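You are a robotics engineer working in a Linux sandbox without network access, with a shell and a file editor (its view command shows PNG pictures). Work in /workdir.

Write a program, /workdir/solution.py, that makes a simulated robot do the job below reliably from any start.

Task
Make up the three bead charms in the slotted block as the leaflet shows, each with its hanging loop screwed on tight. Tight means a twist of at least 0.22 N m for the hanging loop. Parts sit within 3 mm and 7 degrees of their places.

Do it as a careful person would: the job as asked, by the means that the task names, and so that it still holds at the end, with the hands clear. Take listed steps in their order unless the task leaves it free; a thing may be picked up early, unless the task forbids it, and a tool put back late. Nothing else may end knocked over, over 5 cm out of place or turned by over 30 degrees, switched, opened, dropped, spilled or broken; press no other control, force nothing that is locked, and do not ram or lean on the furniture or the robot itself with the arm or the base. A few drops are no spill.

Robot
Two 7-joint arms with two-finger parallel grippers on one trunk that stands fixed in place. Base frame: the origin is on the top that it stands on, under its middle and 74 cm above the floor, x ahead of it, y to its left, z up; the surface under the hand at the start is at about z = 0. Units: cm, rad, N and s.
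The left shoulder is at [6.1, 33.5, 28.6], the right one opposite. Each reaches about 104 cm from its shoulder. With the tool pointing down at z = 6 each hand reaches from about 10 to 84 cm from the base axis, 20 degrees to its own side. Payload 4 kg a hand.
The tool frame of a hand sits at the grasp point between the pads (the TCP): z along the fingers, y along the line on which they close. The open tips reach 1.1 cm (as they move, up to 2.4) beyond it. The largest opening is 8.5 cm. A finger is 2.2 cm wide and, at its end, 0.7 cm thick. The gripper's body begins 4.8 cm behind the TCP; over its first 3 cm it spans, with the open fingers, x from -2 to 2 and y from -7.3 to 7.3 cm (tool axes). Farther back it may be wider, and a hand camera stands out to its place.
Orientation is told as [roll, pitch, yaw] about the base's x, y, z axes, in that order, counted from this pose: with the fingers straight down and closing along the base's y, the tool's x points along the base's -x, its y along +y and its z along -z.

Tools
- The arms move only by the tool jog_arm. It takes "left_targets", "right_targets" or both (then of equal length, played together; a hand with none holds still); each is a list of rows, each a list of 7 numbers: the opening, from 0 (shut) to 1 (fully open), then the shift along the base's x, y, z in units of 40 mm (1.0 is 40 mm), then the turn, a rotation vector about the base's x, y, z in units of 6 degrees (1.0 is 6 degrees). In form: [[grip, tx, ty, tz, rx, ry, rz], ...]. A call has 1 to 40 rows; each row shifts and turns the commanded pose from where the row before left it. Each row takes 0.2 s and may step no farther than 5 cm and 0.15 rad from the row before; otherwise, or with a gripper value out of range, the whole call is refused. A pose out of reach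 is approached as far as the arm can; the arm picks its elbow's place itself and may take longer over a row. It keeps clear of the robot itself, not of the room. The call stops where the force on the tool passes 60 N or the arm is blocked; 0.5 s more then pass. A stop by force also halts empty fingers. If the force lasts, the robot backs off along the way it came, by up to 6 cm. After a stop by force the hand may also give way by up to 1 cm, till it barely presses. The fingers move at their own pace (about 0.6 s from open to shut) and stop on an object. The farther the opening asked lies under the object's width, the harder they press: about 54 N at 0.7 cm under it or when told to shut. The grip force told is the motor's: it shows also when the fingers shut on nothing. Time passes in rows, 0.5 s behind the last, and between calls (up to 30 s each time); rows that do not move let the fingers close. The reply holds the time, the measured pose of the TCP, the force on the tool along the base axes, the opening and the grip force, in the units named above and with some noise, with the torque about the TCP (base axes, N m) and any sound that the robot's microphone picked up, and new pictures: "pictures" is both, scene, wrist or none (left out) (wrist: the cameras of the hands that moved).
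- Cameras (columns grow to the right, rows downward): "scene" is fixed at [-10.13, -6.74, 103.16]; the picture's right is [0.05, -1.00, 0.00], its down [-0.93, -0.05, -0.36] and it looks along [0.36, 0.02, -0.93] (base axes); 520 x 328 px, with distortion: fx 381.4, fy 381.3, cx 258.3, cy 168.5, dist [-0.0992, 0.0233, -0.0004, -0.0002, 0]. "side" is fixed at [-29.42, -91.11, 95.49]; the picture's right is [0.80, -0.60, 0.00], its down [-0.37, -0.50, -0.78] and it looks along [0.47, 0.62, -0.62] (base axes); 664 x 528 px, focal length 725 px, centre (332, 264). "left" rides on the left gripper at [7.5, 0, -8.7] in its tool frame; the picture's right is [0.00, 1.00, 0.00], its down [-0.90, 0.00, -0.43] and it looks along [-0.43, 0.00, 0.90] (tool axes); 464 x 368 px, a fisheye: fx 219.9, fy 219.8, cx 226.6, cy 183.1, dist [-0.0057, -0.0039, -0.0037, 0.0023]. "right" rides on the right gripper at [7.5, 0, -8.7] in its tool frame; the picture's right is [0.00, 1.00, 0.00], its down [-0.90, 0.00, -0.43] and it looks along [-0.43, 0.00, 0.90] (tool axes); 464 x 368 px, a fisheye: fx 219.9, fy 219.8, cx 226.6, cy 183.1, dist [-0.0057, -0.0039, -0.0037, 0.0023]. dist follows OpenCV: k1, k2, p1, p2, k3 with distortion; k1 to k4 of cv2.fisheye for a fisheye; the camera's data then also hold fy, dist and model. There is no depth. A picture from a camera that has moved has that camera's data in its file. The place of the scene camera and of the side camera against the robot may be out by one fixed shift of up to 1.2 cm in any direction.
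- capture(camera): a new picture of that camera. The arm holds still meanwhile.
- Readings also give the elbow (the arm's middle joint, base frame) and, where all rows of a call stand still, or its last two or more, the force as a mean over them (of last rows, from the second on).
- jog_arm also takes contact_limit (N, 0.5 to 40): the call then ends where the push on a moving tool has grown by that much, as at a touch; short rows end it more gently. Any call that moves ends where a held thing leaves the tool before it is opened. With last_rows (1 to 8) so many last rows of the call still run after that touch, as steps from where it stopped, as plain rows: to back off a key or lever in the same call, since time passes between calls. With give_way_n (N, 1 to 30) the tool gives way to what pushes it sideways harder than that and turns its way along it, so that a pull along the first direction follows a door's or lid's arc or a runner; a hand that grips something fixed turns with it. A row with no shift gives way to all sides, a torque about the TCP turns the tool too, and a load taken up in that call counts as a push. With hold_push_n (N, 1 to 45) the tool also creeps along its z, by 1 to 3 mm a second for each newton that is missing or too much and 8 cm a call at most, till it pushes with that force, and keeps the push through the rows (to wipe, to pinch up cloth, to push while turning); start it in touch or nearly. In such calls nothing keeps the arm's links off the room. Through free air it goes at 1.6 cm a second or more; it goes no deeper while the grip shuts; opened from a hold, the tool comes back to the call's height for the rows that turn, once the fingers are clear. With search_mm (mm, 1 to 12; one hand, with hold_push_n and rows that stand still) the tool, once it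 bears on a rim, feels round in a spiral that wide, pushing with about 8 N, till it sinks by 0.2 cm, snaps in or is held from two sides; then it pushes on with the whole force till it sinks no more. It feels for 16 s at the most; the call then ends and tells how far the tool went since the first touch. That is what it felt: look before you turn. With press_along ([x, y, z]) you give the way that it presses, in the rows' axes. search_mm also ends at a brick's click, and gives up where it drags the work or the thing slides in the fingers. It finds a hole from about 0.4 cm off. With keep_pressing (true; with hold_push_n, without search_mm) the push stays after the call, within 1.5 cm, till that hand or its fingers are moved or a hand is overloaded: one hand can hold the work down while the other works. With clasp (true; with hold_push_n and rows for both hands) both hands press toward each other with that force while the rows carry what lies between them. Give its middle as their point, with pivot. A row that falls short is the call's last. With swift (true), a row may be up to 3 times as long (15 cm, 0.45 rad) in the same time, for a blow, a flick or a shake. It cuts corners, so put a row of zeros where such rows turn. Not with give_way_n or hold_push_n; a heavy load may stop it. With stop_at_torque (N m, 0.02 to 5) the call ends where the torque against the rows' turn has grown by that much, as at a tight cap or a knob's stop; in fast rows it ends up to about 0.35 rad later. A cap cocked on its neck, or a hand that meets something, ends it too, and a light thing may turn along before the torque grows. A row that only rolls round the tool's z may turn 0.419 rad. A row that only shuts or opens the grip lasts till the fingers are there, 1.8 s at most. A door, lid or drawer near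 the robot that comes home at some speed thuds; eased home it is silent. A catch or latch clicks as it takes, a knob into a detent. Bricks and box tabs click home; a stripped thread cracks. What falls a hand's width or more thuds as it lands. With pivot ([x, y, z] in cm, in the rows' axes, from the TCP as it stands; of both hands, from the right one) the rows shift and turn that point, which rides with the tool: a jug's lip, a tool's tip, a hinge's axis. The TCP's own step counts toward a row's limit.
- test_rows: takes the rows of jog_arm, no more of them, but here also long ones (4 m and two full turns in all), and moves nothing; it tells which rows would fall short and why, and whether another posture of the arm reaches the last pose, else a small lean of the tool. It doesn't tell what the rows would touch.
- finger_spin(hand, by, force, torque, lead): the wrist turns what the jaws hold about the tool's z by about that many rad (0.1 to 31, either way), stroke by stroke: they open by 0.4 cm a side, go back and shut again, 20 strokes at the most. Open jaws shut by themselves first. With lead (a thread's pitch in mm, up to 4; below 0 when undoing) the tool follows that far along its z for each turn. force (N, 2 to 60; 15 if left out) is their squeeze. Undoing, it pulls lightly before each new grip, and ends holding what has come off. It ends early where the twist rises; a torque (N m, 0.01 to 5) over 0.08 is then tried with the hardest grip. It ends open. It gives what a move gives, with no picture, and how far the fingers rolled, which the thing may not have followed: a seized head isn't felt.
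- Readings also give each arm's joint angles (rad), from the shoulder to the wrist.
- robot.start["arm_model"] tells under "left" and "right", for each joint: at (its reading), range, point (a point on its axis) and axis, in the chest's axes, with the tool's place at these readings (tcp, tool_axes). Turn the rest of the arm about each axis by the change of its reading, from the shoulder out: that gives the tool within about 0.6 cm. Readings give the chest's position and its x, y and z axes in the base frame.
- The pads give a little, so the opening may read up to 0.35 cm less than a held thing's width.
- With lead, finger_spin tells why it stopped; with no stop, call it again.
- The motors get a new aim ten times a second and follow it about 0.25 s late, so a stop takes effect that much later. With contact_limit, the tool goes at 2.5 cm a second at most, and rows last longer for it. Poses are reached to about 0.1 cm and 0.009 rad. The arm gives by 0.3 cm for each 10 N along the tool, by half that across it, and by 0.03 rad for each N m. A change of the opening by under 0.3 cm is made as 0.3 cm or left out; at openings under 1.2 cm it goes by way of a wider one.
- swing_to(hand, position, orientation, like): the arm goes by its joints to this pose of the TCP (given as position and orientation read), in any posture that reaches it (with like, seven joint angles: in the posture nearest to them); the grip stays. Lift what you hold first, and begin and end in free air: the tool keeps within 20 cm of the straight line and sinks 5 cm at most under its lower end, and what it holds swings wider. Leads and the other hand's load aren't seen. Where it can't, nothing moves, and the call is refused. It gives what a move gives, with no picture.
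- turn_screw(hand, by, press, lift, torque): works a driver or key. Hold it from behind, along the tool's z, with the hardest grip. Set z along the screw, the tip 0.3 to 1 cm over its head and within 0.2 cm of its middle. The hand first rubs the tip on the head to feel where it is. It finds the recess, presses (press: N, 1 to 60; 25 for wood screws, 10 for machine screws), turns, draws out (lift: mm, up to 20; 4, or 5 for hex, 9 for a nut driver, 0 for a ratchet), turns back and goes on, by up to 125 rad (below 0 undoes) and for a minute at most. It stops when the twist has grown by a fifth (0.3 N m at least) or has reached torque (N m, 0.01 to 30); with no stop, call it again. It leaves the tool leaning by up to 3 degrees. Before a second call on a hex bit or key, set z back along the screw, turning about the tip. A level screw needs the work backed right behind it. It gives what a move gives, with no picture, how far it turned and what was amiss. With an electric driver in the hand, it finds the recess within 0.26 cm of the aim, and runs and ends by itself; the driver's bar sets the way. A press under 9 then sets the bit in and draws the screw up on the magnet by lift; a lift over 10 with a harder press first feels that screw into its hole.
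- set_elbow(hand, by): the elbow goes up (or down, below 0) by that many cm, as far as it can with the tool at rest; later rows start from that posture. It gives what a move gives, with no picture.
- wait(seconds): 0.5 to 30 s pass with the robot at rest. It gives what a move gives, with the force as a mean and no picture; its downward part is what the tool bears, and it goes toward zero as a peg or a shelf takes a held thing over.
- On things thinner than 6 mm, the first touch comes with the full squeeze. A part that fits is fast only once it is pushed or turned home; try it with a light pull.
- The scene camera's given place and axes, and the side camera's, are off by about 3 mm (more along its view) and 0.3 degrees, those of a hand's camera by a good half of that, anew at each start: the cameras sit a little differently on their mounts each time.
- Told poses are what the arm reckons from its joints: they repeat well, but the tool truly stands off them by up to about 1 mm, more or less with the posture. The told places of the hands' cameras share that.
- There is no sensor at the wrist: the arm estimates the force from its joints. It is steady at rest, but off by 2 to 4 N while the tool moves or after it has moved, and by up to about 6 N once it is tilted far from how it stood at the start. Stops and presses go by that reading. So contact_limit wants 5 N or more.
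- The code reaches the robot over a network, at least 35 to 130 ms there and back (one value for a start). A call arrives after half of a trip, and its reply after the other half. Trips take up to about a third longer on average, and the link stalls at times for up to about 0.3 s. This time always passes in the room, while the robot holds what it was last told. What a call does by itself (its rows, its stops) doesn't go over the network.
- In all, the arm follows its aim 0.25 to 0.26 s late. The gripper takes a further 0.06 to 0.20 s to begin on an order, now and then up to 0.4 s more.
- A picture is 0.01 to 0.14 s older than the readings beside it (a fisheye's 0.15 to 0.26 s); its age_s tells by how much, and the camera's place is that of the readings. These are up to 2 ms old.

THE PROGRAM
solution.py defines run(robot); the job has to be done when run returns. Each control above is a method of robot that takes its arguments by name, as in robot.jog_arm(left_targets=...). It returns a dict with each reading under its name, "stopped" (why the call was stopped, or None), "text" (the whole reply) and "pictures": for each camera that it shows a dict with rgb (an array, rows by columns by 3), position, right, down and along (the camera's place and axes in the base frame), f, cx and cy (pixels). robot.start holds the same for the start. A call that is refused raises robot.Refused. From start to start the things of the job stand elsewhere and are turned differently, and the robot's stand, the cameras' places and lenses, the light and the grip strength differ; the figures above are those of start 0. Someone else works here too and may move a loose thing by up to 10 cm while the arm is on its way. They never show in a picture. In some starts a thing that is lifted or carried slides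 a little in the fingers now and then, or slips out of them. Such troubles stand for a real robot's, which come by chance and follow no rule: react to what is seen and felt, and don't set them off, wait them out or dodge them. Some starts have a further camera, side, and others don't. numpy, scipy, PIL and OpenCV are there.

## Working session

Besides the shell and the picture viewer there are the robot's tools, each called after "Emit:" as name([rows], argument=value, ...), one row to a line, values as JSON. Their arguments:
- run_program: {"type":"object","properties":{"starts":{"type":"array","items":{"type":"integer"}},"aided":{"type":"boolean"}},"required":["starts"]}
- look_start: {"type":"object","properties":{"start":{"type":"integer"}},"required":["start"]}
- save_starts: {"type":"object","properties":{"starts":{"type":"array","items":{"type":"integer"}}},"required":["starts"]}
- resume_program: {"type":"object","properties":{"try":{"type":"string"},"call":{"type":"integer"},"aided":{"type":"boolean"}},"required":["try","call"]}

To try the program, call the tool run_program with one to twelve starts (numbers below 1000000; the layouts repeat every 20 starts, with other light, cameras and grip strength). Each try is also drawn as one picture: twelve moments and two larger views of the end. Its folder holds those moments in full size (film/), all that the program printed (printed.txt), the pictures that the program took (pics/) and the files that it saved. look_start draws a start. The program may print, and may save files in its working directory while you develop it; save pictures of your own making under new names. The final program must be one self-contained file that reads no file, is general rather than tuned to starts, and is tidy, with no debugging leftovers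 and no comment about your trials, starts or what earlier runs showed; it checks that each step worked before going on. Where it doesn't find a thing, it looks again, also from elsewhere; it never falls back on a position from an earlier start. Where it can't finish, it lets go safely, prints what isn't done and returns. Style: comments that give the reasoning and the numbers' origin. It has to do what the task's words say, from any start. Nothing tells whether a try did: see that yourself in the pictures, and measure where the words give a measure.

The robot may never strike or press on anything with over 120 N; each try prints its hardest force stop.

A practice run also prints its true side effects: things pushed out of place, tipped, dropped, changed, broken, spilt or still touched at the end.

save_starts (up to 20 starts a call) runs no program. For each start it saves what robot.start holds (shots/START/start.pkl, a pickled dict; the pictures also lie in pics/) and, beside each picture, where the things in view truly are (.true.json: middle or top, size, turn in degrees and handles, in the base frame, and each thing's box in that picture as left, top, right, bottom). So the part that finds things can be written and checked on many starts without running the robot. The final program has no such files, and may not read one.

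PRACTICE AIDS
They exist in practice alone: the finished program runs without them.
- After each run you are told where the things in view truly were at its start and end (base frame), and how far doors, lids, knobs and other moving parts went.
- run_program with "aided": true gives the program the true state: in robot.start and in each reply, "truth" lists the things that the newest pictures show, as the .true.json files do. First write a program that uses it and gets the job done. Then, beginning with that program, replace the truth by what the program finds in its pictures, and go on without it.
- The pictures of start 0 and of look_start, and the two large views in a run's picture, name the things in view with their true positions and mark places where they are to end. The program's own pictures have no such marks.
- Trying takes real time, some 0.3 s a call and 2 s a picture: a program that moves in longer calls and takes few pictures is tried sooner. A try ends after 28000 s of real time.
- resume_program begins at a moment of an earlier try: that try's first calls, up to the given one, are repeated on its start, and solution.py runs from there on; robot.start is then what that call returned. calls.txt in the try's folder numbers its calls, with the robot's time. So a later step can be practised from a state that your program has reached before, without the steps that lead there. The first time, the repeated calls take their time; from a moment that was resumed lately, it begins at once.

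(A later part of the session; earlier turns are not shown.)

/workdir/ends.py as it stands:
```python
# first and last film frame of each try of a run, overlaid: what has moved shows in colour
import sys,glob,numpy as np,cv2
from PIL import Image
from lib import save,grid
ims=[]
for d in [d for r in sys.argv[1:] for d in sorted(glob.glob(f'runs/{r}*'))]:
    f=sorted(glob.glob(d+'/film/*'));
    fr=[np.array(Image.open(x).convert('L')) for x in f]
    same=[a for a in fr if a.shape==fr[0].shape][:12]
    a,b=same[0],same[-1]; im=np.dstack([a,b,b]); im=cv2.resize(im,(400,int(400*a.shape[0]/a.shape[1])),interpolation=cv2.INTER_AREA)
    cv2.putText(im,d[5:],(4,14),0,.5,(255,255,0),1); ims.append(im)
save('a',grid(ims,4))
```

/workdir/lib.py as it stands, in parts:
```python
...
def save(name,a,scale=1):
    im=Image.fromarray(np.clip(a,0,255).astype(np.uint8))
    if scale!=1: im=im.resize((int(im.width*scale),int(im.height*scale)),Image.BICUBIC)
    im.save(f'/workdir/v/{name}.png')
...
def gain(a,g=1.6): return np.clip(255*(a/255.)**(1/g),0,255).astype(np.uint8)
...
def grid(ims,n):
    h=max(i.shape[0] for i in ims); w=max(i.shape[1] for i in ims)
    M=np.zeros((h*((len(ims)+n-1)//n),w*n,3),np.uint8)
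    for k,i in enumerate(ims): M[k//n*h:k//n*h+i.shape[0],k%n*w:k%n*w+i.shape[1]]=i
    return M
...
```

Emit:
run_program(starts=[32,33,34,35,36,37,38,39,40,41,42,43], aided=false)

```text
start 32: the program ran to its end; ended at 1812 s after 1000 calls; force stops 0; side effects: none; picture: runs/033_start32/film.png
truly, at the start (base frame, cm): charm bar middle [32.4, 32.4, 2.2], turned -97.0 degrees; dark wooden bead middle [26.7, -22.6, 1.2], turned 160.0 degrees; confetti bead middle [21.2, -17.8, 1.8], turned -180.0 degrees; spacer disc middle [32.2, -27.4, 1.0], turned -160.0 degrees; confetti bead middle [20.3, -41.5, 1.3], turned 20.0 degrees; charm bar middle [31.7, 26.6, 2.2], turned -97.0 degrees; dark wooden bead middle [21.2, -27.4, 1.2], turned -150.0 degrees; confetti bead middle [32.2, -22.6, 1.8], turned -130.0 degrees; spacer disc middle [26.7, -17.8, 1.0], turned -110.0 degrees; confetti bead middle [26.7, -32.2, 1.8], turned -90.0 degrees; charm bar middle [31.0, 20.7, 2.2], turned -97.0 degrees; dark wooden bead middle [32.2, -32.2, 1.2], turned -100.0 degrees; confetti bead middle [26.7, -27.4, 1.8], turned -80.0 degrees; spacer disc middle [21.2, -22.6, 1.0], turned -60.0 degrees; confetti bead middle [32.2, -17.8, 1.8], turned -40.0 degrees; hanging loop middle [23.8, 33.4, 1.9], turned -72.0 degrees
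truly, at the end (base frame, cm): charm bar middle [27.7, 7.5, 6.3], turned -91.0 degrees; dark wooden bead middle [27.7, 7.5, 4.5], turned -176.0 degrees; confetti bead middle [27.7, 7.6, 6.4], turned -160.0 degrees; spacer disc middle [27.6, -5.6, 8.1], turned -163.0 degrees; confetti bead middle [27.6, 7.6, 9.8], turned 109.0 degrees; charm bar middle [27.7, 1.0, 6.3], turned -93.0 degrees; dark wooden bead middle [27.8, 1.0, 4.5], turned -123.0 degrees; confetti bead middle [27.7, 1.0, 6.4], turned -124.0 degrees; spacer disc middle [27.6, 7.6, 8.1], turned -83.0 degrees; confetti bead middle [27.7, 1.0, 9.8], turned 15.0 degrees; charm bar middle [27.7, -5.5, 6.3], turned -92.0 degrees; dark wooden bead middle [27.7, -5.5, 4.5], turned -100.0 degrees; confetti bead middle [27.6, -5.6, 6.4], turned -53.0 degrees; spacer disc middle [27.7, 1.0, 8.1], turned -35.0 degrees; confetti bead middle [27.7, -5.5, 9.8], turned -54.0 degrees; hanging loop middle [27.7, -5.6, 12.6], turned -93.0 degrees
All three charms are made up, with their loops screwed on tight.

start 33: the program ran to its end; ended at 1831 s after 998 calls; force stops 0; side effects: none; picture: runs/033_start33/film.png
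truly, at the start (base frame, cm): charm bar middle [32.3, 36.1, 2.2], turned -97.0 degrees; dark wooden bead middle [26.7, -17.6, 1.2], turned 160.0 degrees; confetti bead middle [21.2, -12.8, 1.8], turned -180.0 degrees; spacer disc middle [32.2, -22.4, 1.0], turned -160.0 degrees; confetti bead middle [21.2, -27.2, 1.8], turned -140.0 degrees; charm bar middle [31.6, 30.3, 2.2], turned -97.0 degrees; dark wooden bead middle [21.2, -22.4, 1.2], turned -150.0 degrees; confetti bead middle [32.2, -17.6, 1.8], turned -130.0 degrees; spacer disc middle [26.7, -12.8, 1.0], turned -110.0 degrees; confetti bead middle [26.7, -27.2, 1.8], turned -90.0 degrees; charm bar middle [30.9, 24.5, 2.2], turned -97.0 degrees; dark wooden bead middle [32.2, -27.2, 1.2], turned -100.0 degrees; confetti bead middle [26.7, -22.4, 1.8], turned -80.0 degrees; spacer disc middle [21.2, -17.6, 1.0], turned -60.0 degrees; confetti bead middle [32.2, -12.8, 1.8], turned -40.0 degrees; hanging loop middle [23.7, 37.1, 1.9], turned -72.0 degrees
truly, at the end (base frame, cm): charm bar middle [27.7, 12.5, 6.3], turned -89.0 degrees; dark wooden bead middle [27.8, 12.5, 4.5], turned -170.0 degrees; confetti bead middle [27.8, 12.5, 6.4], turned 178.0 degrees; spacer disc middle [27.7, -0.4, 8.1], turned -156.0 degrees; confetti bead middle [27.8, 12.5, 9.8], turned -161.0 degrees; charm bar middle [27.7, 6.0, 6.3], turned -93.0 degrees; dark wooden bead middle [27.7, 6.1, 4.5], turned -122.0 degrees; confetti bead middle [27.6, 6.0, 6.4], turned -122.0 degrees; spacer disc middle [27.7, 6.1, 8.1], turned -102.0 degrees; confetti bead middle [27.7, 6.1, 9.8], turned 19.0 degrees; charm bar middle [27.7, -0.5, 6.3], turned -93.0 degrees; dark wooden bead middle [27.7, -0.5, 4.5], turned -110.0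 degrees; confetti bead middle [27.7, -0.5, 6.4], turned -46.0 degrees; spacer disc middle [27.8, 12.5, 8.1], turned -51.0 degrees; confetti bead middle [27.7, -0.5, 9.8], turned -66.0 degrees; hanging loop middle [27.7, 5.9, 12.6], turned -92.0 degrees
All three charms are made up, with their loops screwed on tight.

start 34: the program ran to its end; ended at 2027 s after 1082 calls; force stops 0; side effects: none; picture: runs/033_start34/film.png
truly, at the start (base frame, cm): charm bar middle [31.5, 21.5, 2.2], turned -87.0 degrees; dark wooden bead middle [26.7, -32.6, 1.2], turned 160.0 degrees; confetti bead middle [21.2, -27.8, 1.8], turned -180.0 degrees; spacer disc middle [32.2, -37.4, 1.0], turned -160.0 degrees; confetti bead middle [21.2, -42.2, 1.8], turned -140.0 degrees; charm bar middle [31.8, 15.6, 2.2], turned -87.0 degrees; dark wooden bead middle [22.1, -55.7, 0.7], turned -40.0 degrees; confetti bead middle [32.2, -32.6, 1.8], turned -130.0 degrees; spacer disc middle [26.7, -27.8, 1.0], turned -110.0 degrees; confetti bead middle [26.7, -42.2, 1.8], turned -90.0 degrees; charm bar middle [32.2, 9.8, 2.2], turned -87.0 degrees; dark wooden bead middle [32.2, -42.2, 1.2], turned -100.0 degrees; confetti bead middle [26.7, -37.4, 1.8], turned -80.0 degrees; spacer disc middle [21.2, -32.6, 1.0], turned -60.0 degrees; confetti bead middle [32.2, -27.8, 1.8], turned -40.0 degrees; hanging loop middle [22.9, 20.9, 1.9], turned -62.0 degrees
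truly, at the end (base frame, cm): charm bar middle [27.7, -2.5, 6.3], turned -93.0 degrees; dark wooden bead middle [27.8, -2.5, 4.5], turned -159.0 degrees; confetti bead middle [27.8, -2.5, 6.4], turned 179.0 degrees; spacer disc middle [27.7, -15.4, 8.1], turned -73.0 degrees; confetti bead middle [27.8, -2.5, 9.8], turned -23.0 degrees; charm bar middle [27.7, -8.9, 6.3], turned -93.0 degrees; dark wooden bead middle [27.8, -15.4, 4.5], turned 47.0 degrees; confetti bead middle [27.7, -8.9, 6.4], turned -32.0 degrees; spacer disc middle [27.7, -8.9, 8.1], turned -101.0 degrees; confetti bead middle [27.7, -8.9, 9.8], turned -95.0 degrees; charm bar middle [27.7, -15.4, 6.3], turned -92.0 degrees; dark wooden bead middle [27.6, -8.9, 4.5], turned -13.0 degrees; confetti bead middle [27.6, -15.4, 6.4], turned -24.0 degrees; spacer disc middle [27.8, -2.5, 8.1], turned -11.0 degrees; confetti bead middle [27.7, -15.4, 9.8], turned -63.0 degrees; hanging loop middle [27.7, -9.0, 12.6], turned -92.0 degrees
Charm 2, purple: it has to be put down upright and within reach.
Charm 2, purple: it has to be put down upright and within reach.
All three charms are made up, with their loops screwed on tight.

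start 35: the program ran to its end; ended at 1818 s after 1020 calls; force stops 0; side effects: none; picture: runs/033_start35/film.png
truly, at the start (base frame, cm): charm bar middle [36.6, 34.8, 2.2], turned -87.0 degrees; dark wooden bead middle [31.7, -22.6, 1.2], turned 160.0 degrees; confetti bead middle [26.2, -17.8, 1.8], turned -180.0 degrees; spacer disc middle [37.2, -27.4, 1.0], turned -160.0 degrees; confetti bead middle [27.0, -32.2, 1.8], turned -4.0 degrees; charm bar middle [36.8, 28.9, 2.2], turned -87.0 degrees; dark wooden bead middle [24.0, -43.0, 0.7], turned 129.0 degrees; confetti bead middle [37.2, -22.6, 1.8], turned -130.0 degrees; spacer disc middle [31.7, -17.8, 1.0], turned -110.0 degrees; confetti bead middle [31.7, -32.2, 1.8], turned -90.0 degrees; charm bar middle [37.1, 23.1, 2.2], turned -87.0 degrees; dark wooden bead middle [37.2, -32.2, 1.2], turned -100.0 degrees; confetti bead middle [31.7, -27.4, 1.8], turned -80.0 degrees; spacer disc middle [26.2, -22.6, 1.0], turned -60.0 degrees; confetti bead middle [37.2, -17.8, 1.8], turned -40.0 degrees; hanging loop middle [27.9, 34.3, 1.9], turned -62.0 degrees
truly, at the end (base frame, cm): charm bar middle [32.7, 1.1, 6.3], turned -93.0 degrees; dark wooden bead middle [32.7, 7.5, 4.5], turned -159.0 degrees; confetti bead middle [32.7, 7.6, 6.4], turned -173.0 degrees; spacer disc middle [32.6, -5.5, 8.1], turned -163.0 degrees; confetti bead middle [32.7, 7.6, 9.8], turned 103.0 degrees; charm bar middle [32.7, 7.5, 6.3], turned -92.0 degrees; dark wooden bead middle [32.7, -5.5, 4.5], turned 112.0 degrees; confetti bead middle [32.8, 1.0, 6.4], turned -134.0 degrees; spacer disc middle [32.7, 1.0, 8.1], turned -113.0 degrees; confetti bead middle [32.7, 1.0, 9.8],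 turned -103.0 degrees; charm bar middle [32.7, -5.5, 6.3], turned -92.0 degrees; dark wooden bead middle [32.7, 1.0, 4.5], turned -110.0 degrees; confetti bead middle [32.6, -5.5, 6.4], turned -43.0 degrees; spacer disc middle [32.7, 7.6, 8.1], turned -33.0 degrees; confetti bead middle [32.7, -5.4, 9.8], turned -54.0 degrees; hanging loop middle [32.7, -5.6, 12.6], turned -92.0 degrees
Charm 3, dark: it has to be put down upright and within reach.
All three charms are made up, with their loops screwed on tight.

start 36: the program ran to its end; ended at 1776 s after 988 calls; force stops 0; side effects: none; picture: runs/033_start36/film.png
truly, at the start (base frame, cm): charm bar middle [30.0, 33.2, 2.2], turned -84.0 degrees; dark wooden bead middle [26.7, -22.6, 1.2], turned 160.0 degrees; confetti bead middle [21.2, -17.8, 1.8], turned -180.0 degrees; spacer disc middle [32.2, -27.4, 1.0], turned -160.0 degrees; confetti bead middle [21.2, -32.2, 1.8], turned -140.0 degrees; charm bar middle [30.6, 27.4, 2.2], turned -84.0 degrees; dark wooden bead middle [21.2, -27.4, 1.2], turned -150.0 degrees; confetti bead middle [32.2, -22.6, 1.8], turned -130.0 degrees; spacer disc middle [26.7, -17.8, 1.0], turned -110.0 degrees; confetti bead middle [26.7, -32.2, 1.8], turned -90.0 degrees; charm bar middle [31.2, 21.6, 2.2], turned -84.0 degrees; dark wooden bead middle [32.2, -32.2, 1.2], turned -100.0 degrees; confetti bead middle [26.7, -27.4, 1.8], turned -80.0 degrees; spacer disc middle [21.2, -22.6, 1.0], turned -60.0 degrees; confetti bead middle [32.2, -17.8, 1.8], turned -40.0 degrees; hanging loop middle [21.4, 32.3, 1.9], turned -59.0 degrees
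truly, at the end (base frame, cm): charm bar middle [27.7, 7.5, 6.3], turned -93.0 degrees; dark wooden bead middle [27.7, 7.6, 4.5], turned -172.0 degrees; confetti bead middle [27.7, 7.6, 6.4], turned 157.0 degrees; spacer disc middle [27.7, -5.4, 8.1], turned -165.0 degrees; confetti bead middle [27.6, 7.5, 9.8], turned -39.0 degrees; charm bar middle [27.7, 1.0, 6.3], turned -93.0 degrees; dark wooden bead middle [27.7, 1.1, 4.5], turned -123.0 degrees; confetti bead middle [27.7, 1.0, 6.4], turned -125.0 degrees; spacer disc middle [27.7, 1.0, 8.1], turned -105.0 degrees; confetti bead middle [27.7, 1.0, 9.8], turned 17.0 degrees; charm bar middle [27.7, -5.5, 6.3], turned -93.0 degrees; dark wooden bead middle [27.7, -5.5, 4.5], turned -98.0 degrees; confetti bead middle [27.7, -5.5, 6.4], turned -43.0 degrees; spacer disc middle [27.6, 7.5, 8.1], turned -23.0 degrees; confetti bead middle [27.7, -5.5, 9.8], turned -57.0 degrees; hanging loop middle [27.7, 1.0, 12.6], turned -92.0 degrees
All three charms are made up, with their loops screwed on tight.

start 37: the program ran to its end; ended at 1851 s after 993 calls; force stops 0; side effects: none; picture: runs/033_start37/film.png
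truly, at the start (base frame, cm): charm bar middle [31.1, 26.4, 2.2], turned -95.0 degrees; dark wooden bead middle [26.7, -27.6, 1.2], turned 160.0 degrees; confetti bead middle [21.2, -22.8, 1.8], turned -180.0 degrees; spacer disc middle [32.2, -32.4, 1.0], turned -160.0 degrees; confetti bead middle [22.0, -46.9, 1.3], turned -12.0 degrees; charm bar middle [30.6, 20.6, 2.2], turned -95.0 degrees; dark wooden bead middle [21.8, -34.5, 1.2], turned -28.0 degrees; confetti bead middle [32.2, -27.6, 1.8], turned -130.0 degrees; spacer disc middle [26.7, -22.8, 1.0], turned -110.0 degrees; confetti bead middle [26.7, -37.2, 1.8], turned -90.0 degrees; charm bar middle [30.1, 14.8, 2.2], turned -95.0 degrees; dark wooden bead middle [32.2, -37.2, 1.2], turned -100.0 degrees; confetti bead middle [26.7, -32.4, 1.8], turned -80.0 degrees; spacer disc middle [21.2, -27.6, 1.0], turned -60.0 degrees; confetti bead middle [32.2, -22.8, 1.8], turned -40.0 degrees; hanging loop middle [22.4, 27.0, 1.9], turned -70.0 degrees
truly, at the end (base frame, cm): charm bar middle [27.7, 2.5, 6.3], turned -93.0 degrees; dark wooden bead middle [27.7, 2.5, 4.5], turned -156.0 degrees; confetti bead middle [27.6, 2.5, 6.4], turned -162.0 degrees; spacer disc middle [27.7, -10.4, 8.1], turned -163.0 degrees; confetti bead middle [27.6, 2.4, 9.8], turned 85.0 degrees; charm bar middle [27.7, -4.0, 6.3], turned -93.0 degrees; dark wooden bead middle [27.7, -4.0, 4.5], turned 35.0 degrees; confetti bead middle [27.7, -4.0, 6.4], turned -133.0 degrees; spacer disc middle [27.7, -4.1, 8.1], turned -94.0 degrees; confetti bead middle [27.7, -4.1, 9.8], turned 7.0 degrees; charm bar middle [27.7, -10.5, 6.3], turned -93.0 degrees; dark wooden bead middle [27.7, -10.5, 4.5], turned -17.0 degrees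; confetti bead middle [27.7, -10.4, 6.4], turned -32.0 degrees; spacer disc middle [27.7, 2.6, 8.1], turned -23.0 degrees; confetti bead middle [27.7, -10.4, 9.8], turned -53.0 degrees; hanging loop middle [27.7, -4.1, 12.6], turned -93.0 degrees
All three charms are made up, with their loops screwed on tight.

start 38: the program ran to its end; ended at 1866 s after 1001 calls; force stops 0; side effects: none; picture: runs/033_start38/film.png
truly, at the start (base frame, cm): charm bar middle [31.4, 31.8, 2.2], turned -95.0 degrees; dark wooden bead middle [26.7, -22.6, 1.2], turned 160.0 degrees; confetti bead middle [21.2, -17.8, 1.8], turned -180.0 degrees; spacer disc middle [32.2, -27.4, 1.0], turned -160.0 degrees; confetti bead middle [21.2, -32.2, 1.8], turned -140.0 degrees; charm bar middle [30.8, 25.9, 2.2], turned -95.0 degrees; dark wooden bead middle [22.7, -39.7, 0.7], turned 10.0 degrees; confetti bead middle [32.2, -22.6, 1.8], turned -130.0 degrees; spacer disc middle [26.7, -17.8, 1.0], turned -110.0 degrees; confetti bead middle [26.7, -32.2, 1.8], turned -90.0 degrees; charm bar middle [30.3, 20.1, 2.2], turned -95.0 degrees; dark wooden bead middle [32.2, -32.2, 1.2], turned -100.0 degrees; confetti bead middle [26.7, -27.4, 1.8], turned -80.0 degrees; spacer disc middle [21.2, -22.6, 1.0], turned -60.0 degrees; confetti bead middle [32.2, -17.8, 1.8], turned -40.0 degrees; hanging loop middle [22.7, 32.5, 1.9], turned -70.0 degrees
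truly, at the end (base frame, cm): charm bar middle [27.7, 7.5, 6.3], turned -92.0 degrees; dark wooden bead middle [27.7, 7.5, 4.5], turned -176.0 degrees; confetti bead middle [27.7, 7.6, 6.4], turned 159.0 degrees; spacer disc middle [27.7, -5.5, 8.1], turned -163.0 degrees; confetti bead middle [27.6, 7.6, 9.8], turned -44.0 degrees; charm bar middle [27.7, 1.0, 6.3], turned -93.0 degrees; dark wooden bead middle [27.7, -5.5, 4.5], turned -1.0 degrees; confetti bead middle [27.6, 1.0, 6.4], turned -140.0 degrees; spacer disc middle [27.7, 1.0, 8.1], turned -105.0 degrees; confetti bead middle [27.7, 1.0, 9.8], turned 14.0 degrees; charm bar middle [27.7, -5.5, 6.3], turned -93.0 degrees; dark wooden bead middle [27.7, 0.9, 4.5], turned -115.0 degrees; confetti bead middle [27.7, -5.4, 6.4], turned -52.0 degrees; spacer disc middle [27.6, 7.5, 8.1], turned -31.0 degrees; confetti bead middle [27.7, -5.4, 9.8], turned -53.0 degrees; hanging loop middle [27.7, 0.9, 12.6], turned -93.0 degrees
All three charms are made up, with their loops screwed on tight.

start 39: the program ran to its end; ended at 1952 s after 1089 calls; force stops 0; side effects: none; picture: runs/033_start39/film.png
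truly, at the start (base frame, cm): charm bar middle [36.8, 36.4, 2.2], turned -86.0 degrees; dark wooden bead middle [32.9, -19.8, 1.2], turned 157.0 degrees; confetti bead middle [27.6, -14.8, 1.8], turned 177.0 degrees; spacer disc middle [38.2, -24.8, 1.0], turned -163.0 degrees; confetti bead middle [27.0, -29.1, 1.8], turned -143.0 degrees; charm bar middle [37.2, 30.5, 2.2], turned -86.0 degrees; dark wooden bead middle [25.7, -39.2, 0.7], turned 77.0 degrees; confetti bead middle [38.4, -20.0, 1.8], turned -133.0 degrees; spacer disc middle [33.1, -15.0, 1.0], turned -113.0 degrees; confetti bead middle [32.5, -29.4, 1.8], turned -93.0 degrees; charm bar middle [37.7, 24.7, 2.2], turned -86.0 degrees; dark wooden bead middle [38.0, -29.6, 1.2], turned -103.0 degrees; confetti bead middle [32.7, -24.6, 1.8], turned -83.0 degrees; spacer disc middle [27.4, -19.6, 1.0], turned -63.0 degrees; confetti bead middle [38.6, -15.2, 1.8], turned -43.0 degrees; hanging loop middle [28.2, 35.6, 1.9], turned -61.0 degrees
truly, at the end (base frame, cm): charm bar middle [32.7, 12.5, 6.3], turned -93.0 degrees; dark wooden bead middle [32.8, 12.5, 4.5], turned -170.0 degrees; confetti bead middle [32.7, 12.6, 6.4], turned -176.0 degrees; spacer disc middle [32.8, -0.5, 8.1], turned -167.0 degrees; confetti bead middle [32.6, 12.5, 9.8], turned -165.0 degrees; dark wooden bead middle [32.7, -0.6, 4.5], turned 154.0 degrees; confetti bead middle [32.6, 5.9, 6.4], turned 138.0 degrees; spacer disc middle [32.7, 12.5, 8.1], turned -105.0 degrees; confetti bead middle [32.6, 6.0, 9.8], turned -98.0 degrees; charm bar middle [32.7, -0.5, 6.3], turned -93.0 degrees; dark wooden bead middle [32.6, 6.0, 4.5], turned -102.0 degrees; confetti bead middle [32.7, -0.6, 6.4], turned -56.0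 degrees; spacer disc middle [32.7, 6.0, 8.1], turned -42.0 degrees; confetti bead middle [32.8, -0.5, 9.8], turned -54.0 degrees; hanging loop middle [32.7, 5.9, 12.6], turned -93.0 degrees; hanging loop middle [32.7, 12.4, 12.6], turned -93.0 degrees
Charm 2, bar: it did not go into the slot.
All three charms are made up, with their loops screwed on tight.

start 40: the program ran to its end; ended at 1839 s after 991 calls; force stops 0; side effects: none; picture: runs/033_start40/film.png
truly, at the start (base frame, cm): charm bar middle [32.0, 32.3, 2.2], turned -89.0 degrees; dark wooden bead middle [26.7, -22.6, 1.2], turned 160.0 degrees; confetti bead middle [21.2, -17.8, 1.8], turned -180.0 degrees; spacer disc middle [32.2, -27.4, 1.0], turned -160.0 degrees; confetti bead middle [21.2, -32.2, 1.8], turned -140.0 degrees; charm bar middle [32.0, 26.4, 2.2], turned -89.0 degrees; dark wooden bead middle [21.2, -27.4, 1.2], turned -150.0 degrees; confetti bead middle [32.2, -22.6, 1.8], turned -130.0 degrees; spacer disc middle [26.7, -17.8, 1.0], turned -110.0 degrees; confetti bead middle [26.7, -32.2, 1.8], turned -90.0 degrees; charm bar middle [32.1, 20.6, 2.2], turned -89.0 degrees; dark wooden bead middle [32.2, -32.2, 1.2], turned -100.0 degrees; confetti bead middle [26.7, -27.4, 1.8], turned -80.0 degrees; spacer disc middle [21.2, -22.6, 1.0], turned -60.0 degrees; confetti bead middle [32.2, -17.8, 1.8], turned -40.0 degrees; hanging loop middle [23.3, 32.1, 1.9], turned -64.0 degrees
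truly, at the end (base frame, cm): charm bar middle [27.7, 7.5, 6.3], turned -93.0 degrees; dark wooden bead middle [27.7, 7.6, 4.5], turned -173.0 degrees; confetti bead middle [27.8, 7.5, 6.4], turned 158.0 degrees; spacer disc middle [27.6, -5.5, 8.1], turned -163.0 degrees; confetti bead middle [27.7, 7.6, 9.8], turned -43.0 degrees; charm bar middle [27.7, 1.0, 6.3], turned -93.0 degrees; dark wooden bead middle [27.7, 1.0, 4.5], turned -122.0 degrees; confetti bead middle [27.7, 1.0, 6.4], turned -123.0 degrees; spacer disc middle [27.6, 1.0, 8.1], turned -104.0 degrees; confetti bead middle [27.6, 1.0, 9.8], turned 17.0 degrees; charm bar middle [27.7, -5.5, 6.3], turned -93.0 degrees; dark wooden bead middle [27.6, -5.5, 4.5], turned -108.0 degrees; confetti bead middle [27.7, -5.5, 6.4], turned -54.0 degrees; spacer disc middle [27.7, 7.6, 8.1], turned -33.0 degrees; confetti bead middle [27.7, -5.5, 9.8], turned -53.0 degrees; hanging loop middle [27.7, 0.9, 12.6], turned -93.0 degrees
All three charms are made up, with their loops screwed on tight.

start 41: the program ran to its end; ended at 1736 s after 985 calls; force stops 0; side effects: none; picture: runs/033_start41/film.png
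truly, at the start (base frame, cm): charm bar middle [34.7, 21.4, 2.2], turned -85.0 degrees; dark wooden bead middle [31.7, -32.6, 1.2], turned 160.0 degrees; confetti bead middle [26.2, -27.8, 1.8], turned -180.0 degrees; spacer disc middle [37.2, -37.4, 1.0], turned -160.0 degrees; confetti bead middle [26.2, -42.2, 1.8], turned -140.0 degrees; charm bar middle [35.2, 15.6, 2.2], turned -85.0 degrees; dark wooden bead middle [26.2, -37.4, 1.2], turned -150.0 degrees; confetti bead middle [37.2, -32.6, 1.8], turned -130.0 degrees; spacer disc middle [31.7, -27.8, 1.0], turned -110.0 degrees; confetti bead middle [31.7, -42.2, 1.8], turned -90.0 degrees; charm bar middle [35.7, 9.7, 2.2], turned -85.0 degrees; dark wooden bead middle [37.2, -42.2, 1.2], turned -100.0 degrees; confetti bead middle [31.7, -37.4, 1.8], turned -80.0 degrees; spacer disc middle [26.2, -32.6, 1.0], turned -60.0 degrees; confetti bead middle [37.2, -27.8, 1.8], turned -40.0 degrees; hanging loop middle [26.1, 20.6, 1.9], turned -60.0 degrees
truly, at the end (base frame, cm): charm bar middle [32.7, -2.5, 6.3], turned -92.0 degrees; dark wooden bead middle [32.7, -2.5, 4.5], turned -160.0 degrees; confetti bead middle [32.7, -2.5, 6.4], turned 179.0 degrees; spacer disc middle [32.7, -15.5, 8.1], turned -73.0 degrees; confetti bead middle [32.8, -2.6, 9.8], turned -63.0 degrees; charm bar middle [32.7, -9.0, 6.3], turned -93.0 degrees; dark wooden bead middle [32.7, -9.0, 4.5], turned -98.0 degrees; confetti bead middle [32.7, -9.0, 6.4], turned -144.0 degrees; spacer disc middle [32.7, -9.0, 8.1], turned -124.0 degrees; confetti bead middle [32.8, -9.0, 9.8], turned 3.0 degrees; charm bar middle [32.7, -15.5, 6.3], turned -93.0 degrees; dark wooden bead middle [32.6, -15.5, 4.5], turned -19.0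 degrees; confetti bead middle [32.7, -15.4, 6.4], turned -34.0 degrees; spacer disc middle [32.7, -2.5, 8.1], turned -22.0 degrees; confetti bead middle [32.7, -15.4, 9.8], turned -74.0 degrees; hanging loop middle [32.7, -9.1, 12.6], turned -93.0 degrees
All three charms are made up, with their loops screwed on tight.

start 42: the program ran to its end; ended at 1699 s after 1009 calls; force stops 0; side effects: none; picture: runs/033_start42/film.png
truly, at the start (base frame, cm): charm bar middle [39.6, 31.0, 2.2], turned -90.0 degrees; dark wooden bead middle [36.7, -22.6, 1.2], turned 160.0 degrees; confetti bead middle [31.2, -17.8, 1.8], turned -180.0 degrees; spacer disc middle [42.2, -27.4, 1.0], turned -160.0 degrees; confetti bead middle [31.2, -32.2, 1.8], turned -140.0 degrees; charm bar middle [39.6, 25.1, 2.2], turned -90.0 degrees; dark wooden bead middle [32.9, -26.3, 1.2], turned 16.0 degrees; confetti bead middle [42.2, -22.6, 1.8], turned -130.0 degrees; spacer disc middle [36.7, -17.8, 1.0], turned -110.0 degrees; confetti bead middle [36.7, -32.2, 1.8], turned -90.0 degrees; charm bar middle [39.6, 19.3, 2.2], turned -90.0 degrees; dark wooden bead middle [42.2, -32.2, 1.2], turned -100.0 degrees; confetti bead middle [36.7, -27.4, 1.8], turned -80.0 degrees; spacer disc middle [31.2, -22.6, 1.0], turned -60.0 degrees; confetti bead middle [42.2, -17.8, 1.8], turned -40.0 degrees; hanging loop middle [30.9, 30.9, 1.9], turned -65.0 degrees
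truly, at the end (base frame, cm): charm bar middle [37.7, 7.5, 6.3], turned -92.0 degrees; dark wooden bead middle [37.7, 7.5, 4.5], turned 172.0 degrees; confetti bead middle [37.7, 7.5, 6.4], turned 147.0 degrees; spacer disc middle [37.7, -5.4, 8.1], turned -174.0 degrees; confetti bead middle [37.8, 7.5, 9.8], turned -169.0 degrees; charm bar middle [37.7, 1.0, 6.3], turned -93.0 degrees; dark wooden bead middle [37.6, 0.9, 4.5], turned 48.0 degrees; confetti bead middle [37.8, 1.0, 6.4], turned -133.0 degrees; spacer disc middle [37.7, 1.0, 8.1], turned -113.0 degrees; confetti bead middle [37.7, 1.0, 9.8], turned -102.0 degrees; charm bar middle [37.7, -5.4, 6.3], turned -92.0 degrees; dark wooden bead middle [37.7, -5.5, 4.5], turned -109.0 degrees; confetti bead middle [37.7, -5.4, 6.4], turned -40.0 degrees; spacer disc middle [37.7, 7.5, 8.1], turned -55.0 degrees; confetti bead middle [37.7, -5.4, 9.8], turned -64.0 degrees; hanging loop middle [37.7, 0.9, 12.6], turned -93.0 degrees
Charm 1, blue: it has slid in the fingers.
All three charms are made up, with their loops screwed on tight.

start 43: the program ran to its end; ended at 2106 s after 1202 calls; force stops 0; side effects: none; picture: runs/033_start43/film.png
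truly, at the start (base frame, cm): charm bar middle [39.4, 32.8, 2.2], turned -90.0 degrees; dark wooden bead middle [36.7, -22.6, 1.2], turned 160.0 degrees; confetti bead middle [31.2, -17.8, 1.8], turned -180.0 degrees; spacer disc middle [42.2, -27.4, 1.0], turned -160.0 degrees; confetti bead middle [30.9, -40.3, 1.3], turned 60.0 degrees; charm bar middle [39.4, 27.0, 2.2], turned -90.0 degrees; dark wooden bead middle [31.2, -27.4, 1.2], turned -150.0 degrees; confetti bead middle [42.2, -22.6, 1.8], turned -130.0 degrees; spacer disc middle [36.7, -17.8, 1.0], turned -110.0 degrees; confetti bead middle [36.7, -32.2, 1.8], turned -90.0 degrees; charm bar middle [39.4, 21.1, 2.2], turned -90.0 degrees; dark wooden bead middle [42.2, -32.2, 1.2], turned -100.0 degrees; confetti bead middle [36.7, -27.4, 1.8], turned -80.0 degrees; spacer disc middle [31.2, -22.6, 1.0], turned -60.0 degrees; confetti bead middle [42.2, -17.8, 1.8], turned -40.0 degrees; hanging loop middle [30.7, 32.8, 1.9], turned -65.0 degrees
truly, at the end (base frame, cm): charm bar middle [37.7, 7.6, 6.3], turned -92.0 degrees; dark wooden bead middle [37.7, 7.6, 4.5], turned -158.0 degrees; confetti bead middle [37.7, 7.6, 6.4], turned 170.0 degrees; spacer disc middle [37.6, -5.5, 8.1], turned -174.0 degrees; confetti bead middle [37.8, 7.5, 9.8], turned 138.0 degrees; charm bar middle [37.7, 1.1, 6.3], turned -91.0 degrees; dark wooden bead middle [37.6, 1.1, 4.5], turned -124.0 degrees; confetti bead middle [37.6, 1.1, 6.4], turned -130.0 degrees; spacer disc middle [37.7, 1.1, 8.1], turned -110.0 degrees; confetti bead middle [37.6, 1.1, 9.8], turned -100.0 degrees; charm bar middle [37.7, -5.5, 6.3], turned -93.0 degrees; dark wooden bead middle [37.7, -5.5, 4.5], turned -110.0 degrees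; confetti bead middle [37.7, -5.4, 6.4], turned -53.0 degrees; spacer disc middle [37.7, 7.5, 8.1], turned -28.0 degrees; confetti bead middle [37.7, -5.5, 9.8], turned -64.0 degrees; hanging loop middle [37.6, -5.6, 12.6], turned -93.0 degrees
Charm 1, blue: the jaws did not get it.
Charm 2, loop: it slipped out of the fingers.
Charm 2, loop: it has to be pushed clear first.
Charm 2, loop: it has to be put down upright and within reach.
Charm 2, loop: it has to be put down upright and within reach.
Charm 2, loop: it slipped out of the fingers.
Charm 2, loop: it has to be put down upright and within reach.
All three charms are made up, with their loops screwed on tight.
```

```bash
cd /workdir; md5sum solution.py sol_033.py runs/033_start43/solution.py; python3 ends.py 033; cp v/a.png v/ends33.png; cat > t59.py <<'E'
import glob,sys,json,numpy as np,cv2
from PIL import Image
from lib import save,grid,gain
ims=[]
for d in sorted(glob.glob(f'runs/{sys.argv[1]}*')):
    f=sorted(glob.glob(d+'/pics/*_left.png'),key=lambda p:int(p.split('/')[-1].split('_')[0]))
    a=np.array(Image.open(f[-1]).convert('RGB'))[20:330,40:420]
    a=gain(a,110/np.median(a)); a=np.ascontiguousarray(a); cv2.putText(a,d[9:],(4,16),0,.55,(255,255,0),1); ims.append(a)
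save('b',grid(ims,4))
E
python3 t59.py 033
```

```text
cde413f9022343870ea7d8d21a168a3c  solution.py
cde413f9022343870ea7d8d21a168a3c  sol_033.py
cde413f9022343870ea7d8d21a168a3c  runs/033_start43/solution.py
```

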